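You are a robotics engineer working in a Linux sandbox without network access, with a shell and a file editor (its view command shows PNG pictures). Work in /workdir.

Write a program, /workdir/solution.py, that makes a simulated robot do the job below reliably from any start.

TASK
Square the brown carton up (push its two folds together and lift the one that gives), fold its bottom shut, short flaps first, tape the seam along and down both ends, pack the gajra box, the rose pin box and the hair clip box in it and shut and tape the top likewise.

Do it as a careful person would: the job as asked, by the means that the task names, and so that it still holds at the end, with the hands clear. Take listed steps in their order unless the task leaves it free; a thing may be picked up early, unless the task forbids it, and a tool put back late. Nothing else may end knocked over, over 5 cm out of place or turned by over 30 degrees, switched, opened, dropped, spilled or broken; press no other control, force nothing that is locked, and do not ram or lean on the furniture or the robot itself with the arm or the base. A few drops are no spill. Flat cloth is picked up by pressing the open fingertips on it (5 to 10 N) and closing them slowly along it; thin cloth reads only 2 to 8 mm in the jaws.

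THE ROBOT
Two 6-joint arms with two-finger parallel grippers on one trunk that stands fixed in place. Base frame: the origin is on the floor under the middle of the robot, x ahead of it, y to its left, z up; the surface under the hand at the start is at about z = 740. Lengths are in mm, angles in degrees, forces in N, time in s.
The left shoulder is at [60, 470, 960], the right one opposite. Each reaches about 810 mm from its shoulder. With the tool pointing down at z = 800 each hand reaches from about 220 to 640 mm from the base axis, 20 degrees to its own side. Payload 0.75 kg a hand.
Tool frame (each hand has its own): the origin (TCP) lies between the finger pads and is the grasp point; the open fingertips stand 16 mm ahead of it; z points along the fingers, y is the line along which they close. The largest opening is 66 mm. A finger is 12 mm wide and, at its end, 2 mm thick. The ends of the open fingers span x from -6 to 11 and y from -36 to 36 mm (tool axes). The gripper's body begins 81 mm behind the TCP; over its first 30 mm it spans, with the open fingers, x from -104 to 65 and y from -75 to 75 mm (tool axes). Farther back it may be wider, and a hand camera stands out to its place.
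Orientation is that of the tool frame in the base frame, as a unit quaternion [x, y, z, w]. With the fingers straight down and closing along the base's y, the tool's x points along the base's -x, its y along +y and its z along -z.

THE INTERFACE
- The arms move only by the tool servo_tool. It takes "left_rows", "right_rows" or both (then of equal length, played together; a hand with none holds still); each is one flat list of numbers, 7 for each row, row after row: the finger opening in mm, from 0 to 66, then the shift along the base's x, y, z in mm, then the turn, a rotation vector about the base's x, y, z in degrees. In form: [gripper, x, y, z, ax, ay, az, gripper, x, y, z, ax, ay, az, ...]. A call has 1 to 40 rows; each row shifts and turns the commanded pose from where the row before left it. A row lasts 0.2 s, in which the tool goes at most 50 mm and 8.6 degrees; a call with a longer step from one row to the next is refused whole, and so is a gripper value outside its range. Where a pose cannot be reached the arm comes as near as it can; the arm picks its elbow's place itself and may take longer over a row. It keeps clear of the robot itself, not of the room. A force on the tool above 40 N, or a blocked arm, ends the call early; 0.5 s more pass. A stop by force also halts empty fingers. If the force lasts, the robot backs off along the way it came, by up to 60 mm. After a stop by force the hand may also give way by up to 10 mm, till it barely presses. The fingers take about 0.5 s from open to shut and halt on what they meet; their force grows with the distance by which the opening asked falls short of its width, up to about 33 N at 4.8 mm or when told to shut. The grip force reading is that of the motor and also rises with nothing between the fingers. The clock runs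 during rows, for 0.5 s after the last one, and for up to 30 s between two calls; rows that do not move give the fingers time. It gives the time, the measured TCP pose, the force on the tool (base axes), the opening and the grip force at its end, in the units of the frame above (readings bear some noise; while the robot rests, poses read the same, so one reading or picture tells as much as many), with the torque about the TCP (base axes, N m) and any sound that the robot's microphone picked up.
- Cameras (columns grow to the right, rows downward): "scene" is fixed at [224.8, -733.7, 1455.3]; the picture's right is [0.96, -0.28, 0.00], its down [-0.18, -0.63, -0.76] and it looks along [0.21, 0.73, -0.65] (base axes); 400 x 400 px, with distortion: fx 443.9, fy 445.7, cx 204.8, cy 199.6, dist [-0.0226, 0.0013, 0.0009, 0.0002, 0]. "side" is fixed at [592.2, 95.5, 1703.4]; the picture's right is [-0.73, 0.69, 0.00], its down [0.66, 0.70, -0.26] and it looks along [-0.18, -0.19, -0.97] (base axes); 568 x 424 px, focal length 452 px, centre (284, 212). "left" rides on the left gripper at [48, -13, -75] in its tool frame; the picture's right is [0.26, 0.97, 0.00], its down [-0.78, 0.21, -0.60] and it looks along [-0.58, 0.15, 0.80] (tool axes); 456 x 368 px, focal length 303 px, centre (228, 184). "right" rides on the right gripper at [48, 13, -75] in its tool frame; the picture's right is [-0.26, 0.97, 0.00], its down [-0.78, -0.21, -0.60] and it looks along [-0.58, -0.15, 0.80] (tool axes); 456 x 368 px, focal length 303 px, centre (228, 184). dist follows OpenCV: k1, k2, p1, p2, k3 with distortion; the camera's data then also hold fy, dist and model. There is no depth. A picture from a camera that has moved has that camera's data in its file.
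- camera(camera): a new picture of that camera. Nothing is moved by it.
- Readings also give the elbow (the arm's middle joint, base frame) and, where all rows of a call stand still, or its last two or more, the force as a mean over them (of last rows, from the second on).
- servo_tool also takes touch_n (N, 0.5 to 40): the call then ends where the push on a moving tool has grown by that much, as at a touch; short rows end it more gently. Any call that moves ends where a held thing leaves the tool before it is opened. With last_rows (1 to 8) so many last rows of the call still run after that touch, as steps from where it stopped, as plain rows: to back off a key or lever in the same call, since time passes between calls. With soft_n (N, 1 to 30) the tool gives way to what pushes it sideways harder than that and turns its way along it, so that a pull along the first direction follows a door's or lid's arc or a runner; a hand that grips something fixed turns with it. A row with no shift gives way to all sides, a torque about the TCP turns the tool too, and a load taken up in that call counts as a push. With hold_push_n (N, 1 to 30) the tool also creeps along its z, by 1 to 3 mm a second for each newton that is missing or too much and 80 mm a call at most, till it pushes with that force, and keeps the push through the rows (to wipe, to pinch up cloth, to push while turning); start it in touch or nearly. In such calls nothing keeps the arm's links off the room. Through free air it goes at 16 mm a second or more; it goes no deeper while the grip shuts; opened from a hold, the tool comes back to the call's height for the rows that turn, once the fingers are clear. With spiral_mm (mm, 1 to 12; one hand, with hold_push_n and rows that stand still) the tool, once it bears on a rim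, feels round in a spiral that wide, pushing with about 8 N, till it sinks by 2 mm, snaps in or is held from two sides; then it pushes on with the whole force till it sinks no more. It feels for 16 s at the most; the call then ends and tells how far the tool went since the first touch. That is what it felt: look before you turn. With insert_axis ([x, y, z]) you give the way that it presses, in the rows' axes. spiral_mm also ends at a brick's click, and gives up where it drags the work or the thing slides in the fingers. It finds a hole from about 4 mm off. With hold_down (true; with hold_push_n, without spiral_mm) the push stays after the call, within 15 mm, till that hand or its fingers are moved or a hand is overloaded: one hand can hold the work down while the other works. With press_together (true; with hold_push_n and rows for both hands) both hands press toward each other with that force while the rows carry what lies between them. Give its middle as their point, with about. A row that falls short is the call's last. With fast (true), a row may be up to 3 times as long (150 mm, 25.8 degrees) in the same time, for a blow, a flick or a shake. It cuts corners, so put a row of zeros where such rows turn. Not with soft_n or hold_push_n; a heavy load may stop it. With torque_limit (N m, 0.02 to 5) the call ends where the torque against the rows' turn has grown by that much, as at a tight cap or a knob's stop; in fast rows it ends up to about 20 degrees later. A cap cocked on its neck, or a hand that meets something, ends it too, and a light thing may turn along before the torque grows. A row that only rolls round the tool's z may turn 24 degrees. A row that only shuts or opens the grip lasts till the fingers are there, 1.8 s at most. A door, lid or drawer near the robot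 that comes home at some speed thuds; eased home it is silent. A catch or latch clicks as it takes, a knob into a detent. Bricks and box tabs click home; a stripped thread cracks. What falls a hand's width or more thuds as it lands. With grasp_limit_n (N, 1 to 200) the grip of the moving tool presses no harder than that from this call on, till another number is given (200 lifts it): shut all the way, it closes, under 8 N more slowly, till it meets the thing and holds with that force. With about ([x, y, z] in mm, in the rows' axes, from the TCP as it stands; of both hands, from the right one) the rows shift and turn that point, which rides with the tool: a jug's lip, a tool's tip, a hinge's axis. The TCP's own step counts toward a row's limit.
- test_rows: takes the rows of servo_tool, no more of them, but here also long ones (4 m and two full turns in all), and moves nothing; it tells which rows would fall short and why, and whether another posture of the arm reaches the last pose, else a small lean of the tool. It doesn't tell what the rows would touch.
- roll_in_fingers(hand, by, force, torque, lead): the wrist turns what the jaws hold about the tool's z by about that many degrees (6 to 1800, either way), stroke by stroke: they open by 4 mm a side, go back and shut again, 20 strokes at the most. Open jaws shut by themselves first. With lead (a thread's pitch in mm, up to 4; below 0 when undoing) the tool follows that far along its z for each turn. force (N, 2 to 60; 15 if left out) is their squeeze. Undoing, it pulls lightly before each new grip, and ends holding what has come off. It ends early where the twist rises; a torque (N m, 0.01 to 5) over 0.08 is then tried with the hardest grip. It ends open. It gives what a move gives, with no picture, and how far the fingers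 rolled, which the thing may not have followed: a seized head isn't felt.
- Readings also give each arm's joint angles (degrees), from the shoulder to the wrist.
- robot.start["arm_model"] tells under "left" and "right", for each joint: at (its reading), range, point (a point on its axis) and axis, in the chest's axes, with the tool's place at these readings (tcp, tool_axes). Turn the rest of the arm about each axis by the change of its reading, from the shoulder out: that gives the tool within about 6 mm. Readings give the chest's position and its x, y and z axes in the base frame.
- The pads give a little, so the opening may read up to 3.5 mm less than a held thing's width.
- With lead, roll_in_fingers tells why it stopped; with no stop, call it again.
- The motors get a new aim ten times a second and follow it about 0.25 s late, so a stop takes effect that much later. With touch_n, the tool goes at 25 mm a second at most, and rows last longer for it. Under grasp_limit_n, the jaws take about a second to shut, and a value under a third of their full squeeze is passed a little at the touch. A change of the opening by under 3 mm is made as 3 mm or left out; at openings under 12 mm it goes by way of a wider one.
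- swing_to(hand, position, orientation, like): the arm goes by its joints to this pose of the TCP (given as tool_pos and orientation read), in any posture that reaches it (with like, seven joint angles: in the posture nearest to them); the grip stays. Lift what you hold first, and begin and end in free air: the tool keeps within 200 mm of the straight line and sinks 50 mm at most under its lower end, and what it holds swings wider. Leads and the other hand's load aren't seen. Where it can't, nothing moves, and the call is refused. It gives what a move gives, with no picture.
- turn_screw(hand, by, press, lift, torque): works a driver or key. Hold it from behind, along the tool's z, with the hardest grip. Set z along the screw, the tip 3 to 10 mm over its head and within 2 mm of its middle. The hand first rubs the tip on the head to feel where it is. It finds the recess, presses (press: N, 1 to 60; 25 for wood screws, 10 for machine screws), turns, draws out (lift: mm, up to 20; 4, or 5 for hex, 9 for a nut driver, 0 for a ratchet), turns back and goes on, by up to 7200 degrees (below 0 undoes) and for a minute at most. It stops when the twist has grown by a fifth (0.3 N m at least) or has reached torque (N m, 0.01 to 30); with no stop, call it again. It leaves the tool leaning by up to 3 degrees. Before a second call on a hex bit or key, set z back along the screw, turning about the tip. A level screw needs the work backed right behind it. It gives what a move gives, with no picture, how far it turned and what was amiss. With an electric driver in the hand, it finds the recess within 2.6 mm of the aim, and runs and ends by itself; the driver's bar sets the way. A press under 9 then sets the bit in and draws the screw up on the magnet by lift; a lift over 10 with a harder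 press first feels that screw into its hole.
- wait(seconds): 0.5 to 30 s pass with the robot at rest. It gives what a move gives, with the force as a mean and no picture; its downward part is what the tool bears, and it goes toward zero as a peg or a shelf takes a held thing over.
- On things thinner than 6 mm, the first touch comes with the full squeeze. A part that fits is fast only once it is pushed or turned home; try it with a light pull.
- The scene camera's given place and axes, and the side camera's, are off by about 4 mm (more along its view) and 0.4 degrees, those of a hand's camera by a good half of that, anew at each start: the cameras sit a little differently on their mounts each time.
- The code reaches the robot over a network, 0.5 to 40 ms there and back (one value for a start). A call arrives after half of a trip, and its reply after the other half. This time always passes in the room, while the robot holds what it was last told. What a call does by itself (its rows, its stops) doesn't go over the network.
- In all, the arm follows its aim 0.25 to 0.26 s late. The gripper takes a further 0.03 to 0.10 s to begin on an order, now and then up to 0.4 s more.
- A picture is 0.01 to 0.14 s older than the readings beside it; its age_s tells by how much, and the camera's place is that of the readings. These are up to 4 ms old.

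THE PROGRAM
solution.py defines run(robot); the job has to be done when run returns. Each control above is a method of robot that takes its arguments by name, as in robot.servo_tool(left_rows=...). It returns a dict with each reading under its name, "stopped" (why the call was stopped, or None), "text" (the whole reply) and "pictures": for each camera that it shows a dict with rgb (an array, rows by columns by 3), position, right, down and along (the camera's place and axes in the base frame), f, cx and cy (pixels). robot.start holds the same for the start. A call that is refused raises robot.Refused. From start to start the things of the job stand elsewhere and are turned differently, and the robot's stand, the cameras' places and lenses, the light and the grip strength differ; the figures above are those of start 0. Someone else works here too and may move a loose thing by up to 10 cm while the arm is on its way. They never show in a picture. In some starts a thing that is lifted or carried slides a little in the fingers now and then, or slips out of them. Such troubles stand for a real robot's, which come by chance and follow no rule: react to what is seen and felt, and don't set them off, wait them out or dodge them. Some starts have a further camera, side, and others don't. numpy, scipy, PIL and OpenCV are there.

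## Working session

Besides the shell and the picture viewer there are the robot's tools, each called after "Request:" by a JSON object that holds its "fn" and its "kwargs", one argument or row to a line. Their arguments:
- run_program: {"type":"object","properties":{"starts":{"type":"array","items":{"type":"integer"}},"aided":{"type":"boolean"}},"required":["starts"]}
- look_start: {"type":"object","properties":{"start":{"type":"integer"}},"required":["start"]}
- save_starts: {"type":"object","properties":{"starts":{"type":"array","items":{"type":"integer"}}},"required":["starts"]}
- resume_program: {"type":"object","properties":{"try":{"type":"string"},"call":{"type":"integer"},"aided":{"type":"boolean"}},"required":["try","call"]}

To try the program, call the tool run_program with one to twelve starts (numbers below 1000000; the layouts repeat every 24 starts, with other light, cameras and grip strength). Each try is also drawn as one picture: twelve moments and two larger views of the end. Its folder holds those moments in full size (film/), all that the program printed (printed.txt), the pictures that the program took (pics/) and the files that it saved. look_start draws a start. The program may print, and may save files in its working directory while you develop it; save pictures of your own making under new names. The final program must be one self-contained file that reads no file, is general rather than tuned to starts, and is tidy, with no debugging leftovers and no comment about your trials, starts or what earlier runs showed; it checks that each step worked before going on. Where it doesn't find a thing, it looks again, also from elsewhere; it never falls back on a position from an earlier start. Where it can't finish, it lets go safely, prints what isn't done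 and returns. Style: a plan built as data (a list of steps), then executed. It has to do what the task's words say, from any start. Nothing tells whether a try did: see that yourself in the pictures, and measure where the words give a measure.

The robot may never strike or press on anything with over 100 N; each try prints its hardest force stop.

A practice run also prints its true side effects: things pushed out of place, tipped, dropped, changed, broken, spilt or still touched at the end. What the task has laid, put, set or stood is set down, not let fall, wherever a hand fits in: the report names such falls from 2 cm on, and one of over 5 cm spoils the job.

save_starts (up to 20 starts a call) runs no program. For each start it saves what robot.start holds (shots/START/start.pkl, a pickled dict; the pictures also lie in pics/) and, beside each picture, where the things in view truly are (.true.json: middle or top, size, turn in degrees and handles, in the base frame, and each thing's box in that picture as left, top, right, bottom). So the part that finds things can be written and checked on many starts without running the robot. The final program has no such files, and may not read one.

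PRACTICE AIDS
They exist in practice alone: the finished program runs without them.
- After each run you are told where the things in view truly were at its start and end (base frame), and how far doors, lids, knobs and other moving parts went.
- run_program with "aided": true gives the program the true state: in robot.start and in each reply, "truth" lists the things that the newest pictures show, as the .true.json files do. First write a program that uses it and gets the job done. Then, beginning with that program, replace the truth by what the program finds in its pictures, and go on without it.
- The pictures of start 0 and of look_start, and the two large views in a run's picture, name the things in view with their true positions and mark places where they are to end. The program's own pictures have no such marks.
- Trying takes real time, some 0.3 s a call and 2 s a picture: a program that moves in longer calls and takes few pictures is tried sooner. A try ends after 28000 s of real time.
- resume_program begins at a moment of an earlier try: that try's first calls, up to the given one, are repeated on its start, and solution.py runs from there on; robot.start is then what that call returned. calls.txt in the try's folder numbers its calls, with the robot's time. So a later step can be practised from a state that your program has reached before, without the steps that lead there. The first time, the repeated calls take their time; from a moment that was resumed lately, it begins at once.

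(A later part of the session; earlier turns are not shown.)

```bash
cd /workdir && sed -n 1,460p src/job.py
```

```text
# ---------------------------------------------------------------- the job

SEAM_YAW, FOLD_YAW = 162.0, 150.0
CARTON_AREA = ((230, 600), (-450, 130))
GUN_WEIGHT = Z * 3.3
# postures of the right arm that turn the gun nose down and pass the straight wrist
TURNING = [vec(5, -5, 92, 0, 70, 0), vec(5, -5, 92, 0, 22, 0), vec(5, -5, 92, 0, -22, 0), vec(10, -5, 90, -60, -26, 60)]


class Job:
    def __init__(self, robot):
        self.rig = Rig(robot)
        self.eyes = Eyes(self.rig)
        self.rests = {hand: self.eyes.out_of_view(hand) for hand in HANDS}
        self.carton = self.gun = self.leaflet = None
        self.boxes, self.packed, self.furniture = {}, [], []
        self.front = self.edge = self.gun_home = self.gun_hold = self.doubted = None
        self.held, self.taped = {}, set()
        self.attempt = self.aside = 0

    # ------------------------------------------------------------ moving

    def obstacles(self, *without):
        things = [self.carton, self.gun, self.leaflet, *self.boxes.values()]
        return self.furniture + [block for thing in things if thing and not any(thing is other for other in without)
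                                 for block in thing.blocks()]

    def other_arm(self, hand):
        other = HANDS[hand == "left"]
        return arm_blocks(other, self.rig.q[other])

    def must(self, **move):
        if not self.rig.move(**move):
            raise Trouble((self.rig.reading["stopped"] or "a hand fell short").split(";")[0])

    def glide(self, hand, stops, opening, push):
        """Takes a hand by its joints through these postures."""
        path = joint_path(hand, [self.rig.q[hand]] + stops)
        self.must(**{hand: [Way(*chain(hand, q)[:2], opening, push) for q in path]}, step=45, turn=8, rest=1, free=0.7)

    def go(self, hand, way, without=(), load=None):
        """Takes a hand through free air to a waypoint, round what is known to be in the way."""
        opening = self.rig.goal[hand].grip if way.grip is None else way.grip
        if self.rig.q[hand][4] < 0:
            self.rig.swing(hand, self.rig.q[hand] * vec(1, 1, 1, 0, 0, 0) + vec(0, -20, 0, 0, 40, 0))
        first, last = self.rig.q[hand], joints(hand, way.tip, way.R)
        stops = route(hand, first, last, self.obstacles(*without) + self.other_arm(hand), opening, load)
        self.glide(hand, stops[1:], opening, way.push)

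    def rest(self, *hands):
        for hand in hands or HANDS:
            if np.linalg.norm(self.rig.goal[hand].tip - self.rests[hand].tip) > 20:
                self.go(hand, self.rests[hand])

    def back_off(self, hand, distance, opening=None):
        self.rig.shift(hand, -self.rig.goal[hand].R[:, 2] * distance, opening, step=15)

    def pinch(self, hand, surely=True):
        self.rig.grip(hand, 0)
        if surely and not 1 < self.rig.width(hand) < 9:
            raise Trouble("the fingers did not get the card")

    def pick(self, hand, options, what, *without):
        found = choose(hand, options, self.obstacles(*without) + self.other_arm(hand))
        if found is None:
            raise Trouble(f"the {hand} hand cannot get at {what}")
        return found

    def release(self, hand, opening):
        self.held.pop(hand, None)
        self.rig.move(**{hand: self.rig.goal[hand].shifted(0, opening)}, rest=3, options={"grasp_limit_n": 200})

    def withdraw(self, hand):
        """Takes a hand away from whatever it touches, and puts back what it carries."""
        rig, load = self.rig, self.held.get(hand)
        if np.linalg.norm(rig.pose(hand)[0] - self.rests[hand].tip) < 30 and not load:
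            return self.release(hand, 66)
        if load and rig.width(hand) > 12:
            rig.shift(hand, Z * np.clip(965 - rig.goal[hand].tip[2], 70, 200), step=12)
            if isinstance(load[0], Gun):
                self.put_gun()
            else:
                self.put_box(hand, *load)
        else:
            self.release(hand, min(rig.width(hand) + 25, 66))
            self.back_off(hand, 80)
            rig.shift(hand, Z * 30, step=15)
        self.rest(hand)

    def let_go(self):
        for hand in ("right", "left", "right", "left"):
            try:
                self.withdraw(hand)
            except (Trouble, self.rig.robot.Refused) as trouble:
                print(f"The {hand} hand did not get clear: {trouble}.")

    # ------------------------------------------------------------ looking

    def find_box(self, name, views=None):
        views = views or self.eyes.views()
        size = self.boxes[name].size if name in self.boxes else BOXES[name]
        found = self.eyes.search(views, [Box(0, 0, yaw, name, size) for yaw in (0, 45, 90, 135)], ((190, 800), (-600, 330)))
        if not found:
            raise Trouble(f"the {name} is not to be seen")
        self.boxes[name] = found
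        return found

    def find_gun(self, views=None):
        views = views or self.eyes.views()
        guesses = [Gun(*(az(yaw) * along)[:2], yaw) for yaw in (-20, 20) for along in (-35, 60)]
        found = (self.eyes.search(views, guesses, ((200, 700), (-690, -280)))
                 or self.eyes.search(views, guesses + [Gun(0, 0, yaw) for yaw in (90, 180, 270)], ((200, 700), (-690, 300))))
        if not found:
            raise Trouble("the tape gun is not to be seen")
        self.gun = found
        return found

    def find_carton(self, *keys, hands=()):
        """Fits the carton near where it should be, or else anywhere on the table."""
        views, keys = self.eyes.views() + [self.eyes.view(hand) for hand in hands], ("x", "y", "yaw") + keys
        found = self.eyes.refine(views, self.carton, keys, 12)
        if not found or found.apart(self.carton) > 40:
            guesses = [replace(self.carton, x=0, y=0, yaw=self.carton.yaw + turn) for turn in (0, -35, 35)]
            found = self.eyes.search(views, guesses, CARTON_AREA, keys)
        if not found:
            raise Trouble("the carton is not to be seen")
        self.carton = found
        return found

    def find_flaps(self, *hands):
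        """Sees how far the long flaps are folded in."""
        views = self.eyes.views() + [self.eyes.view(hand) for hand in hands]
        match = Match(views, self.carton, 110)
        guesses = [replace(self.carton, left=left, right=right) for left, right in product((0, 45, 90), repeat=2)]
        self.carton = max((match.climb(guess, 8, 2) for guess in guesses), key=match.score)
        self.carton = match.climb(self.carton, 8, keys=("x", "y", "yaw", "left", "right"))
        return self.carton

    def confirm(self, thing):
        """Makes sure that nobody has moved a thing while the hands were on their way to it."""
        if not (self.doubted and self.doubted.apart(thing) < 6) and self.eyes.has_moved(thing):
            self.doubted = replace(thing)
            raise Trouble("something has been moved")

    def take_stock(self, views):
        """Finds all things and the table's edges."""
        eyes = self.eyes
        self.leaflet = eyes.find_leaflet(views)
        self.carton = eyes.search(views, [Carton(0, 0, yaw) for yaw in (-120, -90, -60)], CARTON_AREA)
        if not self.carton:
            raise Trouble("the flat carton is not to be seen")
        self.carton.yaw = wrap(self.carton.yaw + 90, 180) - 90
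        self.find_gun(views)
        leftmost = max(self.find_box(name, views).y for name in BOXES)
        self.edge = eyes.find_edge(views, 90, np.arange(leftmost + 20, 360, 2), np.arange(-760, -320, 5))
        self.front = -eyes.find_edge(views, 180, np.arange(-350, -170, 2), np.arange(20, 760, 5) - self.edge)
        self.furniture = [Block((self.front + 400, self.edge - 600, TABLE - 50), np.eye(3), (800, 1200, 100)),
                          Block((20, 0, 780), np.eye(3), (300, 1200, 100))]

    def survey(self):
        self.rest()
        self.take_stock(self.eyes.views())

    def look_round(self, hand, target):
        """Pictures of a place from four postures of an arm that differ as much as may be."""
        options, taken = [], [vec(55, 20, 70, 0, 90, 55)]
        for roll, tilt, turn in product(range(0, 360, 30), (0, 25, 50), (0, -35, 35)):
            R = leaning(rot(Z, turn) @ level(target - SHOULDER[hand]), tilt) @ rot(Z, roll)
            sight = R @ vec(-0.58, -0.15 * MIRROR[hand], 0.8)
            way = Way(target - sight * 330 - R @ vec(48, 13 * MIRROR[hand], -91), R, 66)
            q = joints(hand, way.tip, R)
            if way.tip[2] > 840 and sight[2] < -0.6 and abs(q[3]) < 125 and ease(hand, [way], self.obstacles()) > 18:
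                options.append(q)
        for _ in range(4):
            taken.append(max(options, key=lambda q: min(np.linalg.norm((q - p) * vec(1, 1, 1, 1, 1.5, 0.5)) for p in taken)))
        views = []
        for q in sorted(taken[1:], key=lambda q: q[5]):
            self.go(hand, Way(*chain(hand, q)[:2], 66))
            self.rig.move(**{hand: self.rig.goal[hand]}, free=0.1)
            views.append(self.eyes.view(hand))
        self.rest(hand)
        return views

    def calibrate(self):
        """The hands are not quite where they read, nor the cameras where they are said to be."""
        near = sorted(self.boxes.values(), key=lambda box: box.x)[:2]
        targets = {"left": (near[0].at() + near[1].at() + self.carton.at(-120)) / 3, "right": self.carton.at(-30)}
        close = [view for hand in HANDS for view in self.look_round(hand, targets[hand])]
        views, still = self.eyes.views(), []
        for thing in (self.carton, *self.boxes.values()):
            now = self.eyes.refine(views, thing)
            if now and now.apart(thing) < 8:
                still.append(now)
            elif thing is self.carton:
                self.eyes.first = []
                self.take_stock(views)
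                raise Trouble("the carton was moved")
        self.eyes.calibrate(self.eyes.first + close + views, still)
        self.eyes.first = []
        self.take_stock(views)
        self.eyes.learn_background(views, self.carton)

    # ------------------------------------------------------------ where the work is done

    def squeeze_spot(self):
        x = min(max(420, self.front + 100), self.leaflet.x - 135)
        return Carton(x, min(self.gun.y + 305, self.edge - 385), -84)

    def fold_spot(self, y=-165):
        y = min(max(y, self.gun.y + 265), self.edge - 275)
        return Carton(min(max(370, self.front + 105), self.leaflet.x - 160), y, FOLD_YAW, "bottom up", 90)

    def pack_spot(self):
        return replace(self.fold_spot(), y=max(self.gun.y + 190, -235), yaw=SEAM_YAW, stance="upright")

    def square_spot(self):
        return Carton(self.fold_spot().x + 10, min(-120, self.edge - 260), -90, "bottom up", self.carton.shear + 6)

    def seam_spot(self):
        x = min(max(376 if self.packed else 350, self.front + 108), self.leaflet.x - 172)
        return Carton(x, min(-25, self.edge - 185), SEAM_YAW - max(x - 365, 0) / 8, "bottom up", 90)

    def work_area(self):
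        flat, seam = self.squeeze_spot(), self.seam_spot()
        return [self.carton.block(0, 0, TABLE, (360, 250, 50)), flat.block(0, 0, TABLE, (360, 250, 50)),
                flat.block(-235, 0, TABLE, (140, 110, 50)), seam.block(0, 0, TABLE, (250, 190, 50))]

    # ------------------------------------------------------------ the small boxes

    def grips(self, box, depth=20):
        for turn, tilt, along, side in product((0, 180), (0, 15, 30, 42, -15), (0, -15), (0, -10, 10)):
            turned = replace(box, yaw=box.yaw + turn)
            way = box_grip(turned, tilt, along, side, depth)
            yield (abs(tilt) / 8 + abs(along) / 4 + abs(side) / 2, [way.shifted(Z * 50, 66), way.shifted(0, 66)],
                   (turned, dict(tilt=tilt, along=along, side=side, depth=depth)))

    def pull_closer(self, box):
        """Drags a box that cannot be gripped where it lies toward the left shoulder."""
        top, others = box.at(z=TABLE + box.size[2]), self.obstacles(box)
        for hand in HANDS:
            options = []
            for heading, tilt in product(range(60, 200, 15), (30, 42)):
                moved = replace(box, x=box.x + 70 * cos(heading), y=box.y + 70 * sin(heading))
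                way = Way(top, leaning(level(top - SHOULDER[hand]), tilt), 24, -Z * 6)
                ways = [way.shifted(Z * 40, 24), way, way.shifted(az(heading) * 70, 24, way.push + az(heading) * 2)]
                if self.is_free(moved, others[2:], 3):
                    options.append((abs(wrap(heading - azimuth(SHOULDER["left"] - top))) / 5, ways, ways))
            ways = choose(hand, options, others)
            if ways:
                self.go(hand, ways[0])
                self.must(**{hand: touch_down(ways[1]) + [ways[2], ways[2].shifted(Z * 50)]}, step=8)
                return self.rest(hand)
        raise Trouble(f"neither hand gets at the {box.name}")

    def take_box(self, hand, name, choices):
        """Grips and lifts a box. Returns it, turned as the grip takes it, and the grip."""
        for attempt in range(5):
            box = self.find_box(name) if attempt else self.boxes[name]
            found = choose(hand, choices(box), self.obstacles(box))
            if not found:
                self.pull_closer(box)
                continue
            turned, grip = found
            self.go(hand, box_grip(turned, **grip).shifted(Z * 45, 66))
            seen = self.eyes.close_look(hand, turned)
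            if not seen:
                self.rest(hand)
                continue
            way = box_grip(seen, **grip)
            self.must(**{hand: [way.shifted(Z * 35), way]}, step=8, rest=1)
            self.rig.move(**{hand: way.shifted(0, 0)}, rest=7, options={"grasp_limit_n": 9})
            if abs(self.rig.width(hand) - box.size[1]) < 7:
                self.held[hand] = (seen, {**grip, "side": 0})
                self.must(**{hand: way.shifted(Z * 55)}, step=10)
                return self.held[hand]
            if abs(self.rig.width(hand) - box.size[2]) < 7:
                self.boxes[name] = replace(box, size=box.size[[0, 2, 1]])
            self.must(**{hand: [way.shifted(0, 66)] * 3 + [way.shifted(Z * 55)]}, step=10)
            self.rest(hand)
        raise Trouble(f"the {name} could not be gripped")

    def load(self, box, grip):
        way = box_grip(box, **grip)
        return (box.corners() - way.tip) @ way.R

    def put_box(self, hand, box, grip):
        way = box_grip(box, **grip)
        self.go(hand, way.shifted(Z * 50), [self.boxes[box.name]], self.load(box, grip))
        self.must(**{hand: way.shifted(-Z)}, step=8, rest=1)
        self.release(hand, 66)
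        self.must(**{hand: way.shifted(Z * 55)}, step=12)
        self.boxes[box.name] = box

    def is_free(self, box, blocks, gap):
        rim = np.array([box.at(a * box.size[0] / 2, b * box.size[1] / 2, TABLE + 4)
                        for a in np.linspace(-1, 1, 7) for b in (-1, 1)])
        return (rim[:, 0].min() > self.front + 4 and rim[:, 1].max() < self.edge - 4
                and all(block.distance(rim).min() > gap for block in blocks))

    def parking(self, box, grip):
        """A place for a box at the table's left edge, out of the way of the work."""
        others = self.obstacles(self.boxes[box.name])[2:]
        area, options = self.work_area(), []
        for x, inward, yaw in product(np.arange(30, 480, 10), (32, 40, 55, 70, 100, 130), range(0, 360, 30)):
            spot = replace(box, x=self.front + x, y=self.edge - inward, yaw=yaw)
            if self.is_free(spot, area, 0) and self.is_free(spot, others, 14):
                way = box_grip(spot, **grip)
                options.append((x / 20 + inward / 6, [way.shifted(Z * 50, 66), way.shifted(0, 66)], spot))
        return choose("left", options, self.obstacles(self.boxes[box.name]))

    def clear_table(self):
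        """Moves the boxes that lie where the carton will be worked on, or out of reach."""
        if self.carton.is_open():
            return
        for attempt in range(10):
            views = self.eyes.views()
            boxes = sorted((self.find_box(name, views) for name in BOXES), key=lambda box: box.x)
            in_the_way = [box for box in boxes
                          if min(block.distance(box.corners()).min() for block in self.work_area()) < -4]
            far = [box for box in boxes if not choose("left", self.grips(box), self.obstacles(*boxes))]
            if in_the_way:
                box, grip = self.take_box("left", in_the_way[0].name, self.grips)
                self.put_box("left", self.parking(box, grip) or box, grip)
                self.rest("left")
            elif far:
                self.pull_closer(far[0])
            else:
                return
        raise Trouble("there is no room for the boxes")

    # ------------------------------------------------------------ squaring up

    def find_stance(self):
        """Sees whether trouble has left the empty carton flat, lying open or standing."""
        if not self.attempt:
            return
        guesses = [Carton(0, 0, yaw, "lying", shear) for yaw in (-115, -90, -65) for shear in (2, 50)]
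        if self.carton.stance != "lying":
            guesses += [replace(self.carton, x=0, y=0, yaw=self.carton.yaw + turn) for turn in (0, 60, 120)]
        found = self.eyes.search(self.eyes.views(), guesses, CARTON_AREA, ("x", "y", "yaw", "shear"))
        if not found:
            raise Trouble("the carton is not to be seen")
        usual = -90 if found.stance == "lying" else -150
        self.carton = replace(found, yaw=usual + wrap(found.yaw - usual, 180), shear=found.shear if found.shear > 10 else 2)

    def slide_flat(self):
        """Drags the flat carton under both hands to where its folds can be reached."""
        goal = self.squeeze_spot()
        for attempt in range(4):
            carton = self.find_carton()
            if carton.apart(goal) < 14 or carton.shear > 10:
                return
            paths = {}
            for hand, end in zip(HANDS, (-1, 1)):
                options = []
                for along, across, tilt, turn in product((110, 145), (0, -45, -85), (0, 15, 30, 42), (0, -30, 30)):
                    a, b = (c.at(along * end, across, TABLE + 8) for c in (carton, goal))
                    way = Way(a, leaning(rot(Z, turn) @ level(a - SHOULDER[hand]), tilt), 0, -Z * 9)
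                    pull = way.push + unit(b - a + 1e-3) * 3
                    ways = [way.shifted(Z * 40, 0), way, way.shifted(0, 0, pull), way.shifted(b - a, 0, pull),
                            way.shifted(b - a, 0, way.push), way.shifted(b - a + Z * 40, 0)]
                    options.append((tilt / 10 + abs(turn) / 15 + along / 30 - across / 30, ways, ways))
                paths[hand] = self.pick(hand, options, "the flat carton", carton)
                self.go(hand, paths[hand][0])
            self.must(**{hand: touch_down(path[1]) + path[2:] for hand, path in paths.items()}, step=7)
            self.carton = goal
            self.rest()
        raise Trouble("the flat carton does not slide into place")

    def squeeze_open(self):
        """Holds the left fold, pushes the right fold toward it and lifts it past square. The flat carton gives only
        when it is pushed right at its creases, so the height of the right one is measured from the table."""
        rig, carton = self.rig, self.carton
        if carton.is_open():
            return
        _, e, _, k = carton.frame()
        fold = carton.at(-(LENGTH + WIDTH * cos(carton.shear)) / 2, 0, TABLE + 3)
        lift = min((rot(k, -12) @ tool(-Z, e * roll) for roll in (1, -1)), key=lambda R: abs(joints("right", fold, R)[5]))
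        finger = lift[:, 1] * np.sign(lift[:, 1] @ e) * 30

        def stop(angle, force, roll, pitch):
            R = rot(e, pitch) @ rot(k, np.interp(angle, (30, 100), (30, 42))) @ tool(-Z, -e * roll)
            return Way(fold + e * 2, R, 0, e * force - Z * 3)

        def lifter(angle, force, height=0):
            corner = fold + e * (LENGTH + 1 + WIDTH * cos(angle)) + Z * (WIDTH * sin(angle) + height)
            return Way(corner - finger, lift, 60, -unit(corner - fold) * force)

        roll, pitch = self.pick("left", [(abs(pitch) / 5, [stop(0, 0, roll, pitch).shifted(Z * z - e * 14) for z in (60, 5)],
                                         (roll, pitch)) for roll in (1, -1) for pitch in (0, 8, 16)], "the fold", carton)
        first = {"left": stop(0, 0, roll, pitch).shifted(-e * 16, 0, -Z * 2),
                 "right": lifter(carton.shear - 2, 0).shifted(e * 22 - Z, 60, -Z * 3)}
        for hand in HANDS:
            self.go(hand, first[hand].shifted(Z * 50, first[hand].grip))
        self.confirm(carton)
        self.must(**{hand: touch_down(way) for hand, way in first.items()}, step=8, rest=1)
        height, force = 0, 13 + 1.5 * min(self.attempt, 2)
        if carton.shear < 10:
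            crease = rig.pose("right")[0][2] + 7 + (0, -2, 2)[self.attempt % 3]
            height = crease - lifter(2, 0).tip[2]
            for gap in (20, 16, 13, 10):
                self.must(left=stop(0, 1, roll, pitch), right=lifter(2, 0, height).shifted(e * gap), step=4, rest=1)
                height += crease - rig.pose("right")[0][2]
        for arc in (((2, 3), (2, 6)), ((5, 9),), ((9, force),), ((22, force), (35, 10), (50, 7), (70, 5), (85, 4), (100, 4))):
            arc = [(max(angle, carton.shear), push) for angle, push in arc]
            self.must(left=[stop(*step, roll, pitch) for step in arc], right=[lifter(*step, height) for step in arc],
                      step=4, rest=1)
        rig.move(right=rig.goal["right"], rest=10)
        self.must(right=[lifter(85, 0, 3), lifter(70, 0, 3), lifter(70, 0, 8).shifted(e * 45), lifter(70, 0, 70).shifted(e * 50)],
                  left=[stop(100, 0, roll, pitch)] * 3 + [stop(60, 0, roll, pitch).shifted(Z * 60 - e * 50)], step=7)
        self.carton = replace(carton, shear=55)
        self.carton.x, self.carton.y, _ = fold + e * (100 + WIDTH / 2 * cos(55))
        self.rest()
        if not self.find_carton("shear").is_open():
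            raise Trouble("the carton did not open")

    def stand_up(self):
        """Pinches the upper wall through the open end and turns the carton up onto its top flaps."""
        carton, goal, options = self.carton, self.square_spot(), []
        if carton.stance != "lying":
            return
        hinge, axes = wall_frame(carton)
        e, _, k = axes.T
        for along, turn, roll in product((0, -25, -50), (0, -12, -24, 12), (1, -1)):
            R = tool(rot(Z, turn) @ -k, Z * roll)
            held = Way(hinge + e * along - k * 6 + Z * CARD / 2, R)
            ways = [Way(held.tip - R[:, 2] * back + Z * up, rot(np.cross(Z, R[:, 2]), tilt) @ R, 64)
                    for back, up, tilt in ((100, 6, 36), (62, 0, 25), (0, 0, 7))]
            pose = carried(held, (hinge, axes))
            middle, last = carton.frame()[0], goal.frame()[0]
            for f, height in ((0, 25), (0.2, 62), (0.45, 45), (0.75, 35), (1, 18), (1, 0)):
                A = slerp(axes, wall_frame(goal)[1], f)
                centre = middle + (last - middle) * min(1, f / 0.45) + Z * height
                ways.append(pose(centre + A @ axes.T @ (hinge - middle), A))
            options.append((abs(along) / 12 + abs(turn) / 6, ways, ways))
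        ways = self.pick("right", options, "the carton's open end", carton)
        self.go("right", ways[0])
        self.confirm(carton)
        self.must(right=ways[1:3], step=10, rest=1)
        self.pinch("right")
        self.carton = goal
        self.must(right=ways[3:], step=10, turn=4, rest=2)

    def bend_square(self):
        """While the right hand holds a long wall, the left one pushes the carton past square, so that it stays so."""
        if self.rig.width("right") > 12:
            if abs(self.carton.shear - 90) < 8:
                return
            self.carry(self.square_spot(), self.hold_right_flap(self.square_spot(), -6))
            self.rest("right")
            self.hold_right_flap(self.find_carton("shear"), -6)
        held = self.rig.goal["right"]
        for reach in (140, 146, 150, 150):
            carton = self.find_carton("shear")
            if carton.shear > 85:
                break
            hinge, axes = wall_frame(carton)
            e, n, _ = axes.T
            corner = (hinge - e * LENGTH / 2) * vec(1, 1, 0) + Z * 850
```

```bash
cd /workdir && sed -n 461,920p src/job.py
```

```text
            options = []
            for turn, tilt, roll in product((0, -15, 15, -30), (58, 50, 66), (0, 180)):
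                R, ways = leaning(rot(Z, turn) @ e, tilt) @ rot(Z, roll), []
                for angle in np.linspace(carton.shear, reach, 6):
                    s = e * cos(angle) + n * sin(angle)
                    out = np.cross(Z, s)
                    ways.append(Way(corner - s * 110 + out * (CARD + 5), R, 0, -out * np.interp(angle, (70, 130), (3, 8))))
                ways = [ways[0].shifted(-e * 45, 0)] + ways
                options.append((abs(turn) / 10 + abs(tilt - 58) / 4, ways, ways))
            ways = self.pick("left", options, "the short wall", carton)
            self.go("left", ways[0])
            self.must(left=ways[1:], step=5, rest=20)
            self.must(left=[way.shifted(0) for way in ways[-2::-1]], step=10)
            self.must(right=[held.shifted(Z * 12)] * 5 + [held], step=4, rest=1)
            self.carton = replace(carton, shear=86)
            self.carton.x, self.carton.y, _ = hinge - (e * cos(86) + n * sin(86)) * WIDTH / 2
            self.rest("left")
        if abs(carton.shear - 90) > 12:
            raise Trouble("the carton does not stay square")
        self.carry(self.fold_spot(), held)
        self.rest("right")

    def carry(self, goal, held, lift=14):
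        """Takes the pinched carton to a place, either way round, and lets go."""
        pose, options = carried(held, (self.carton.at(), rot(Z, self.carton.yaw))), []
        for turn in wrap(goal.yaw - self.carton.yaw + vec(0, 180)):
            ways = [pose(self.carton.at() + (goal.at() - self.carton.at()) * f + Z * lift,
                         rot(Z, self.carton.yaw + turn * f)) for f in np.linspace(0, 1, 5)]
            ways.append(ways[-1].shifted(-Z * (lift + 1)))
            options.append((abs(turn) / 10, ways, ways))
        self.must(right=self.pick("right", options, "the carton's next place", self.carton), step=10, turn=4, rest=1)
        self.release("right", 45)
        self.back_off("right", 100)
        self.carton = replace(self.carton, x=goal.x, y=goal.y, yaw=goal.yaw)

    def hold_right_flap(self, goal, height):
        """Pinches the right long flap from above, down to this height over its crease, ready to carry it to a place."""
        carton, options = self.carton, []
        hinge, out = carton.hinge("right")
        for roll in (1, -1):
            way = Way(hinge + out * CARD / 2 + Z * height, tool(-Z, out * roll), 45)
            last = carried(way, (carton.at(), rot(Z, carton.yaw)))(goal.at(), rot(Z, goal.yaw))
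            options.append((0, [way.shifted(Z * (92 - height), 45), way, last], way))
        way = self.pick("right", options, "the long flap", carton)
        self.go("right", way.shifted(Z * (92 - height), 45))
        self.confirm(carton)
        self.must(right=way, step=12)
        self.pinch("right")
        return way

    def bring_to(self, goal):
        """Slides the standing carton to a place."""
        for attempt in range(3):
            if self.find_carton().apart(goal) < 25:
                return
            self.carry(goal, self.hold_right_flap(goal, 22), 4 if self.packed else 12)
            self.rest("right")
        raise Trouble("the carton does not get to its place")

    # ------------------------------------------------------------ the flaps

    def fold_short_flap(self, side):
        """Bends the flap in by its top, then opens the fingers so that the outer one presses it past flat."""
        self.bring_to(self.pack_spot() if self.packed else self.fold_spot())
        carton = self.carton
        hinge, out = carton.hinge(side)
        axis = np.cross(out, Z)

        def at(R, angle, radius, tilt, gap, opening=None):
            bent, tilted, share = rot(axis, angle), rot(axis, tilt), min(angle / 30, 1)
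            tip = hinge - R[:, 0] * 22 + bent @ (Z * radius + out * CARD) - tilted @ out * gap / 2 - Z * 5 * share
            return Way(tip, tilted @ R, gap if opening is None else opening, -Z * 4 * share)

        bending = [(angle, 42, angle, CARD, 0) for angle in (15, 30, 45, 55)]
        pressing = [(57, 42, 53, 14), (60, 42, 50, 18), (63, 42, 43, 26), (66, 41, 35, 34), (69, 40, 27, 46),
                    (90, 37, 22, 46), (100, 35, 10, 46), (110, 35, 0, 46), (120, 38, 0, 46), (132, 44, 0, 46)]
        leaving = [(90, 36, 0, 46), (50, 75, 0, 46), (20, 115, 0, 46)]
        rolls = [tool(-Z, out * roll) for roll in (1, -1)]
        R = self.pick("right", [(0, [at(R, *step) for step in bending + pressing + leaving], R) for R in rolls],
                      "a short flap", carton)
        start = at(R, 0, 42, 0, CARD, 55)
        self.go("right", start.shifted(Z * 50, 55))
        self.confirm(carton)
        self.must(right=start, step=12)
        self.pinch("right", surely=self.attempt < 2)
        self.rig.move(right=[at(R, *step) for step in bending], step=4, turn=4, rest=1)
        self.must(right=[at(R, *step) for step in pressing], step=4, turn=4, rest=15)
        self.must(right=[at(R, *step).shifted(0) for step in leaving], step=10)
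        setattr(self.carton, side, 70)
        self.rest("right")

    def shut_long_flaps(self):
        """The right hand holds the short flaps down while the left one bends its long flap over them. Then the right
        hand pushes the other one shut, and the left one ends up holding both."""
        rig, fresh = self.rig, self.carton.right < 25
        if fresh:
            self.bring_to(self.seam_spot())
        carton = self.carton if fresh else self.find_flaps()
        hinge, o = carton.hinge("left")
        t, middle = az(carton.yaw), carton.at(z=hinge[2])
        R = tool(-Z * cos(60) - t * sin(60), o)

        def side(angle, opening=0, back=0, force=3):
            bent, share = rot(np.cross(o, Z), angle), np.clip(angle / 30, 0, 1)
            tip = hinge + bent @ (t * 55 + Z * 32 + o * CARD / 2 - R[:, 2] * back) - Z * 3 * share
            return Way(tip, rot(np.cross(o, Z), max(angle, -12)) @ R, opening, -Z * force * share - o * max(force - 3, 0))

        def pusher(angle, force=0, off=0):
            normal = -o * cos(angle) + Z * sin(angle)
            tip = middle - o * WIDTH / 2 - t * 3 + (Z * cos(angle) + o * sin(angle)) * 50 + normal * (7 + off)
            return Way(tip, leaning(o, 35) @ HALF_TURN, 66, -normal * force)

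        def straddle(height, across, force):
            return Way(middle + t * 78 + Z * (4 + height) + o * across, leaning(-t, 28), 66, -Z * force)

        def bend_both():
            presser = Way(middle - o * 10 - Z * 20, leaning(o, 15) @ HALF_TURN, 66)
            above = presser.shifted(-presser.R[:, 2] * 105, 66)
            self.go("right", above)
            self.go("left", side(carton.left, 44, 68))
            self.confirm(carton)
            self.must(right=presser, left=side(carton.left, 44), step=10, rest=1)
            if abs(carton.left) > 15:
                self.must(left=[side(angle, 24) for angle in np.linspace(carton.left, 0, 5)], step=5, turn=4)
            self.pinch("left")
            carton.left = 15
            self.must(left=[side(angle) for angle in (0, 10, 20, 30, 40, 52)], step=5, turn=4, rest=1)
            self.must(right=[above, pusher(0, 0, 30).shifted(Z * 50), pusher(0, 0, 25)], step=15)
            self.must(right=[pusher(0), pusher(0, 6), pusher(20, 8), pusher(35, 9)],
                      left=[side(52), side(52, force=7), side(52, force=8)], step=6)
            carton.right = 45
            self.must(right=[pusher(45, 9), pusher(60, 10), pusher(78, 11), pusher(93, 12)],
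                      left=[side(38, force=force) for force in (8, 7, 5, 3)], step=6, turn=4, rest=2)
            self.must(left=[side(46), side(54)], step=5, turn=4, rest=8)
            rig.move(left=side(50, 22, force=0), rest=2)
            self.must(left=[side(48, 22, 70, 0).shifted(Z * up) for up in (6, 56)], step=14)

        if fresh:
            bend_both()
        else:
            self.go("right", pusher(93, 0, 75).shifted(-o * 12, 66))
            self.must(right=[pusher(93, 0, 30).shifted(-o * 12), pusher(93, 12)], step=6, rest=2)
            self.go("left", straddle(90, 50, 0))
        self.must(left=[straddle(90, 50, 0), straddle(58, 50, 0)], step=14)
        self.must(left=[straddle(54, 26, 2), straddle(43, 14, 4), straddle(32, 3, 6), straddle(17, -3, 9),
                        straddle(0, -2, 13), straddle(0, 0, 15)], step=6, rest=2)
        self.must(right=[pusher(93, 0, 40).shifted(-o * 20), pusher(93, 0, 90).shifted(-o * 130)], step=15)
        self.carton = replace(carton, near=90, far=90, left=90, right=90)
        self.rest("right")
        seen = self.find_flaps()
        if min(seen.left, seen.right) < 50:
            self.carton.right = 45
            raise Trouble("a long flap is still open")
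        self.carton = replace(seen, left=90, right=90)
        self.find_carton()

    # ------------------------------------------------------------ the tape

    def grip_gun(self):
        """Grips the handle from above, the hand's small camera toward the nose."""
        gun = self.find_gun()
        way = gun_grip(gun)
        self.go("right", way.shifted(Z * 70, 55))
        self.confirm(gun)
        self.must(right=touch_down(way), step=10)
        self.rig.grip("right", 0, 5)
        if not 14 < self.rig.width("right") < 28:
            raise Trouble("the fingers did not get the gun's handle")
        self.gun_home, self.held["right"] = self.gun_home or gun, (gun,)
        return way

    def take_gun(self):
        """Lifts the gun and turns it until it hangs nose down."""
        self.must(right=self.grip_gun().shifted(Z * 160, push=GUN_WEIGHT), step=12)
        self.glide("right", TURNING[:2], 0, GUN_WEIGHT)
        self.rig.swing("right", TURNING[2], GUN_WEIGHT)
        self.glide("right", TURNING[3:], 0, GUN_WEIGHT)
        if self.rig.width("right") < 12:
            raise Trouble("the gun has slipped out")

    def put_gun(self):
        way = gun_grip(self.gun_home)
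        above = way.shifted(Z * 160)
        if self.rig.q["right"][4] < 0:
            self.glide("right", TURNING[:1:-1], 0, GUN_WEIGHT)
            self.rig.swing("right", TURNING[1], GUN_WEIGHT)
            self.glide("right", [TURNING[0], joints("right", above.tip, above.R)], 0, GUN_WEIGHT)
        self.must(right=[way.shifted(Z * 25, 0, GUN_WEIGHT), way.shifted(0, 0)], step=8, rest=2)
        self.release("right", 55)
        self.back_off("right", 80)
        self.rest("right")

    def roller(self, along, height, lean, aside=0, skew=0, tilt=0):
        """The waypoint that puts the gun's roller over the seam, along and above its middle. Skew turns the gun about
        the vertical, and tilt raises the fingers by so much at most toward the level."""
        carton, t = self.carton, az(self.carton.yaw)
        G = rot(Z, skew) @ gun_axes(t, lean)
        G = rot(t, np.clip(np.degrees(np.arcsin((G @ self.gun_hold.R)[2, 2])) - 4, -tilt, 0)) @ G
        place = carton.at(along, aside, carton.hinge("left")[0][2] + CARD + height)
        return Way(place + G @ self.gun_hold.tip, G @ self.gun_hold.R, 0, GUN_WEIGHT)

    def aim_gun(self, find):
        """The gun pivots in the fingers, so where its roller is has to be seen."""
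        for height in (45, 32, 32, 32):
            self.must(right=self.roller(-70, height, 15), step=12, turn=4, rest=1, free=0.7)
            expected = Nose(*self.carton.at(-70)[:2], self.carton.yaw, self.carton.hinge("left")[0][2] + CARD + height, 15)
            nose = find(expected)
            if nose:
                G, (tip, R) = replace(nose, swing=nose.aside / 3.3).axes(), self.rig.pose("right")
                self.gun_hold = Way(G.T @ (tip - nose.at(0, nose.aside, nose.z)), G.T @ R, self.rig.width("right"))
                if height < 40 and max(abs(nose.aside), abs(nose.z - expected.z)) < 8:
                    return
        raise Trouble("the gun's roller does not get over the seam")

    def roll(self, *places, step=6, **pose):
        """Takes the roller through places given as along, height and lean. Returns how often tape unrolled."""
        before = self.rig.rips
        self.must(right=[self.roller(*place, **pose) for place in places], step=step, turn=4, rest=1)
        return self.rig.rips - before

    def roll_top(self, stations, aside):
        """Sets the roller down on the seam and rolls it through these places, keeping up the pressure."""
        def comfort(pose):
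            ways = [self.roller(along, height, 12, **pose) for along in stations for height in (45, -10)]
            return min(margin("right", ways, self.rig.q["right"]), 5) - pose["skew"] / 12 - pose["tilt"] / 3

        pose = max((dict(aside=aside, skew=skew, tilt=tilt) for skew in (0, 6, 12) for tilt in (0, 4, 8, 12)), key=comfort)
        self.roll((stations[0], 45, 12), step=14, **pose)
        height, rips = 4, 0
        for along in stations[:-1]:
            for attempt in range(5):
                rips += self.roll((along, height, 12), **pose)
                lack = 13 - self.rig.lag("right")[2]
                height = max(height - np.clip(lack, -4, 7), -22)
                if lack < 3:
                    break
        rips += self.roll((stations[-1], height, 12), **pose)
        self.roll((stations[-1], 45, 12), step=10, **pose)
        return rips

    def roll_wall(self, end, aside):
        """Sets the roller against a short wall and twists the hand until it presses hard enough for the tape to
        unroll; the gun gives way by prying the fingers open. Returns in how many places tape unrolled."""
        self.find_carton(hands=["left"])
        rig, offset, shut = self.rig, np.zeros(3), self.gun_hold.grip
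        lean, tilt = (60, 30) if end > 0 else (-12, 0)
        approach = [(0, 60, 15), (end * 138, 40, max(lean, 0))]
        self.roll(*approach, step=12, aside=aside, tilt=tilt)
        twist = max(3.3 * (rig.width("right") - shut), 0)

        def twisted(along, height, offset=0):
            way = self.roller(end * along, height, lean, aside)
            return Way(way.tip + offset, rot(np.cross(Z, az(self.carton.yaw)), end * twist) @ way.R, 0, GUN_WEIGHT)

        def press(height, tries):
            nonlocal twist, offset
            before, along = rig.rips, 114 + 4 * end
            for attempt in range(tries):
                self.must(right=twisted(along, height, offset), step=5, turn=3, rest=1)
                if rig.rips > before:
                    return True
                offset = np.clip(offset + 0.8 * (twisted(along, height).tip - rig.pose("right")[0]), -20, 20)
                twist += 3.5 * (rig.width("right") < shut + 5.5)
            return False

        self.must(right=twisted(138, -20), step=12, turn=4)
        done = press(-20, 9) and 1 + (press(-45, 2) or press(5, 4))
        self.roll((end * 138, -20, lean), aside=aside)
        self.roll(*approach[::-1], step=12, aside=aside, tilt=tilt)
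        return done

    def until_taped(self, part, least, stroke):
        """Repeats a stroke, more to one side or the other, until the tape has unrolled often enough."""
        for aside in self.aside + vec(0, 18, -18, 36, -36):
            if part not in self.taped and stroke(aside) >= least:
                self.aside, self.taped = aside, self.taped | {part}
        if part not in self.taped:
            raise Trouble(f"the tape does not stick to the {part}")

    def tack_seam(self):
        """Tapes a patch over the seam, so that the left hand can go over to holding the carton from the side."""
        rig = self.rig
        find = self.eyes.sight_along(self.carton)
        self.take_gun()
        self.gun_hold = Way(vec(-185, 33, -18), rot(Y, -8) @ DOWN @ HALF_TURN)
        ready = self.roller(-70, 60, 15)
        self.glide("right", [joints("right", ready.tip, ready.R, TURNING[3])], 0, GUN_WEIGHT)
        self.aim_gun(find)
        self.aside = 0
        self.until_taped("seam's far half", 4, lambda aside: self.roll_top((-8, -60, -120), aside))
        self.roll((-145, 55, -5), step=12)
        self.must(left=rig.goal["left"].shifted(Z * 50), step=12)
        self.rest("left")
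        hinge, o = self.find_carton().hinge("left")
        hold = Way(hinge + Z * CARD - o * 16, leaning(-o, 52), 50)
        self.go("left", hold.shifted(Z * 35, 50))
        self.must(left=[hold, hold.shifted(0, 50, -Z * 6), hold.shifted(0, 50, -Z * 18)], step=4, rest=2)

    def tape_seam(self):
        self.find_carton(hands=["left"])
        self.until_taped("seam's near half", 6, lambda aside: self.roll_top((-42, 10, 60, 118), aside))
        self.until_taped("far wall", 2, lambda aside: self.roll_wall(-1, aside))
        self.until_taped("near wall", 2, lambda aside: self.roll_wall(1, aside))

    def end_taping(self):
        if "right" in self.held:
            self.must(left=self.rig.goal["left"].shifted(Z * 60 + self.carton.hinge("left")[1] * 30), step=12)
            self.put_gun()
            self.rest("left")
        for attempt in range(3):
            if self.find_gun().apart(self.gun_home) < 36:
                return
            self.must(right=self.grip_gun().shifted(Z * 25, 0, GUN_WEIGHT), step=8)
            self.put_gun()
        raise Trouble("the gun does not get back to its place")

    # ------------------------------------------------------------ turning over and packing

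    def push_aside(self):
        """Pushes the shut carton to the right, where both hands get at its long walls."""
        for attempt in range(4):
            carton = self.find_carton()
            distance = carton.y - self.fold_spot(-110).y
            if distance < 20 or carton.stance == "upright":
                return
            o = carton.hinge("left")[1]
            way = Way(carton.at(z=850) + o * 78, leaning(-o, 50), 66)
            ways = [way.shifted(o * 25, 66), way.shifted(-Y * distance, 66)]
            self.go("left", ways[0])
            self.must(left=[way, ways[1], ways[1].shifted(o * 30)], step=6)
            self.carton.y -= distance
            self.rest("left")
        raise Trouble("the carton does not slide")

    def turn_over(self):
        """Clamps the long walls between both hands and rolls the carton over."""
        carton, goal = self.carton, self.fold_spot()
        if carton.stance == "upright":
            return
        o, middle, height = carton.hinge("left")[1], carton.at(z=829), 826
        shift = (goal.at() - carton.at()) * vec(1, 0, 0)
        best = (-np.inf, None)
        for way_round, rolls in product((1, -1), product((1, -1), repeat=2)):
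            paths = {}
            for hand, side, roll in zip(HANDS, (1, -1), rolls):
                def at(gap, force, z, angle, f=0):
                    tip = (middle + shift * f + o * side * (WIDTH / 2 + CARD + gap)) * vec(1, 1, 0) + Z * z
                    return Way(tip, rot(o, angle * way_round) @ tool(-o * side, Z * roll), 22, -o * side * force)
                paths[hand] = ([at(22, 0, 829, 0), at(0, 8, 829, 0), at(0, 8, 865, 0)]
                               + [at(0, 8, 895, angle, angle / 180) for angle in range(20, 161, 20)]
                               + [at(0, 8, 865, 180, 1), at(0, 8, height, 180, 1), at(25, 0, height, 180, 1)])
            best = max(best, (min(margin(hand, paths[hand]) for hand in HANDS), paths), key=lambda option: option[0])
        paths = best[1]
        for hand in HANDS:
            self.go(hand, paths[hand][0])
        self.confirm(carton)
        self.must(**{hand: path[1] for hand, path in paths.items()}, step=4, rest=3)
        self.must(**{hand: path[2:-1] for hand, path in paths.items()}, step=8, turn=5, rest=2)
        self.must(**{hand: path[-1] for hand, path in paths.items()}, step=3, rest=1)
        self.carton, self.taped = Carton(goal.x, carton.y, carton.yaw, "upright", 90), set()
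        self.rest()
        self.find_carton()

    def bend_left_flap(self, tilts, stroke, leave):
        """Strokes the left flap with the left fingertips. The stroke and the way back are given outward and upward
        from the crease, the stroke with its push."""
        (hinge, o), options = self.carton.hinge("left"), []
        for turn, tilt in product((0, 15, 30, -15), tilts):
            R = leaning(rot(Z, turn) @ -o, tilt)
            ways = [Way(hinge + o * a + Z * b, R, 0, o * c + Z * d) for a, b, c, d in stroke]
            options.append((abs(turn) / 10 + abs(tilt - tilts[0]) / 5, ways, ways))
        ways = self.pick("left", options, "the long flap", self.carton)
        self.go("left", ways[0])
        self.must(left=ways[1:], step=5, rest=15)
        self.must(left=[Way(hinge + o * a + Z * b, ways[0].R) for a, b in leave], step=10)

    def open_flap(self):
        """Bends the left long flap outward to make room for the hand."""
        self.find_carton()
        hold = self.hold_right_flap(self.pack_spot(), -8)
        self.bend_left_flap((35, 45, 25), ((-15, 95, 0, 0), (-25, 50, 0, 0), (5, 42, 2, 0), (30, 28, 2, -2),
                                           (42, 5, 0, -4), (42, -18, 0, -4)), ((42, 27), (42, 82)))
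        self.carton.left = -60
        self.rest("left")
        self.carry(self.pack_spot(), hold)
        self.rest("right")
        if self.find_carton("left").left > -35:
            raise Trouble("the long flap does not stay open")

    def raise_flap(self):
        """Pushes the left long flap back up against the folded short ones."""
        self.find_carton()
        hold = self.hold_right_flap(self.seam_spot(), 15)
        self.bend_left_flap((65, 55), ((110, -15, 0, 0), (52, -12, 0, 0), (50, 12, -1, 1), (35, 36, -2, 1),
                                       (5, 48, -3, 0), (-12, 48, -4, 0)), ((30, 48), (85, 55)))
        self.carton.left = -15
        self.rest("left")
        self.carry(self.seam_spot(), hold, 4)
        self.rest("right")
        if self.find_carton("left").left < -35:
            raise Trouble("the long flap does not stay up")

    def hand_over(self, name):
        """The left hand sets a box down beside the carton, where the right one can grip it."""
        self.bring_to(self.pack_spot())
        for attempt in range(4):
            if name in self.boxes and self.carton.blocks()[0].distance(self.find_box(name).at(z=800)) < -20:
                self.packed.append(self.boxes.pop(name))
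            if name not in self.boxes:
                return
            others = self.obstacles(self.boxes[name])
            if choose("right", self.packing_grips(self.boxes[name]), others):
                return
            box, grip = self.take_box("left", name, self.grips)
            options = []
            for x, inside, yaw in product(np.arange(30, 200, 15), (15, 30, 45, 70), range(0, 360, 20)):
                y = SHOULDER["right"][1] + np.sqrt((597 - inside)**2 - (self.front + x - SHOULDER["right"][0])**2)
                spot = replace(box, x=self.front + x, y=y, yaw=yaw)
                if self.is_free(spot, others[2:], 12):
                    value = max(ease("right", [way.shifted(shift, 66) for shift in (X * 8, Y * 8, -Y * 12)], others)
                                for _, (_, way), _ in self.packing_grips(spot))
                    way = box_grip(spot, **grip)
                    options.append((2 * (24 - value), [way.shifted(Z * 50, 66), way.shifted(0, 66)], spot))
            self.put_box("left", choose("left", options, others) or box, grip)
            self.rest("left")
        raise Trouble(f"the {name} does not get to the right hand")

    def pack(self, name, slot):
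        """Puts a box in crosswise. At the carton's ends the hand has to tilt."""
        if name not in self.boxes:
            return
        carton = self.find_carton()
        box, grip = self.take_box("right", name, self.packing_grips)
        t, o = az(carton.yaw), carton.hinge("left")[1]
        upright = box_grip(replace(box, x=carton.x, y=carton.y, yaw=azimuth(o), foot=TABLE + 2 * CARD), **grip)
        seat = Way(upright.tip + t * 57 * slot + Z * (10 * abs(slot) + 3) + o * ((WIDTH - box.size[0]) / 2 - 13),
                   rot(np.cross(Z, t), -25 * slot) @ upright.R)
        up = seat.R[:, 2] / seat.R[2, 2]
        ways = [seat.shifted(up * height + o * across)
                for height, across in ((185, 24), (145, 24), (105, 0), (50, 0), (30, 0), (15, 0), (0, 0))]
        self.go("right", ways[0], [self.boxes[name]], self.load(box, grip))
        self.confirm(carton)
        self.must(right=ways[1:4], step=7, rest=1)
        for way in ways[4:]:
            self.must(right=way, step=6, rest=1)
            if self.rig.lag("right")[2] > 13:
                break
        self.release("right", min(box.size[1] + 12, 66))
        self.packed.append(self.boxes.pop(name))
        self.must(right=[way.shifted(0) for way in ways[3::-1]], step=12)
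        self.rest("right")

    def packing_grips(self, box):
        for turn in (0, 180):
            turned, grip = replace(box, yaw=box.yaw + turn), dict(tilt=0, along=12, side=0, depth=15)
            way = box_grip(turned, **grip)
            yield 0, [way.shifted(Z * 50, 66), way.shifted(0, 66)], (turned, grip)
```

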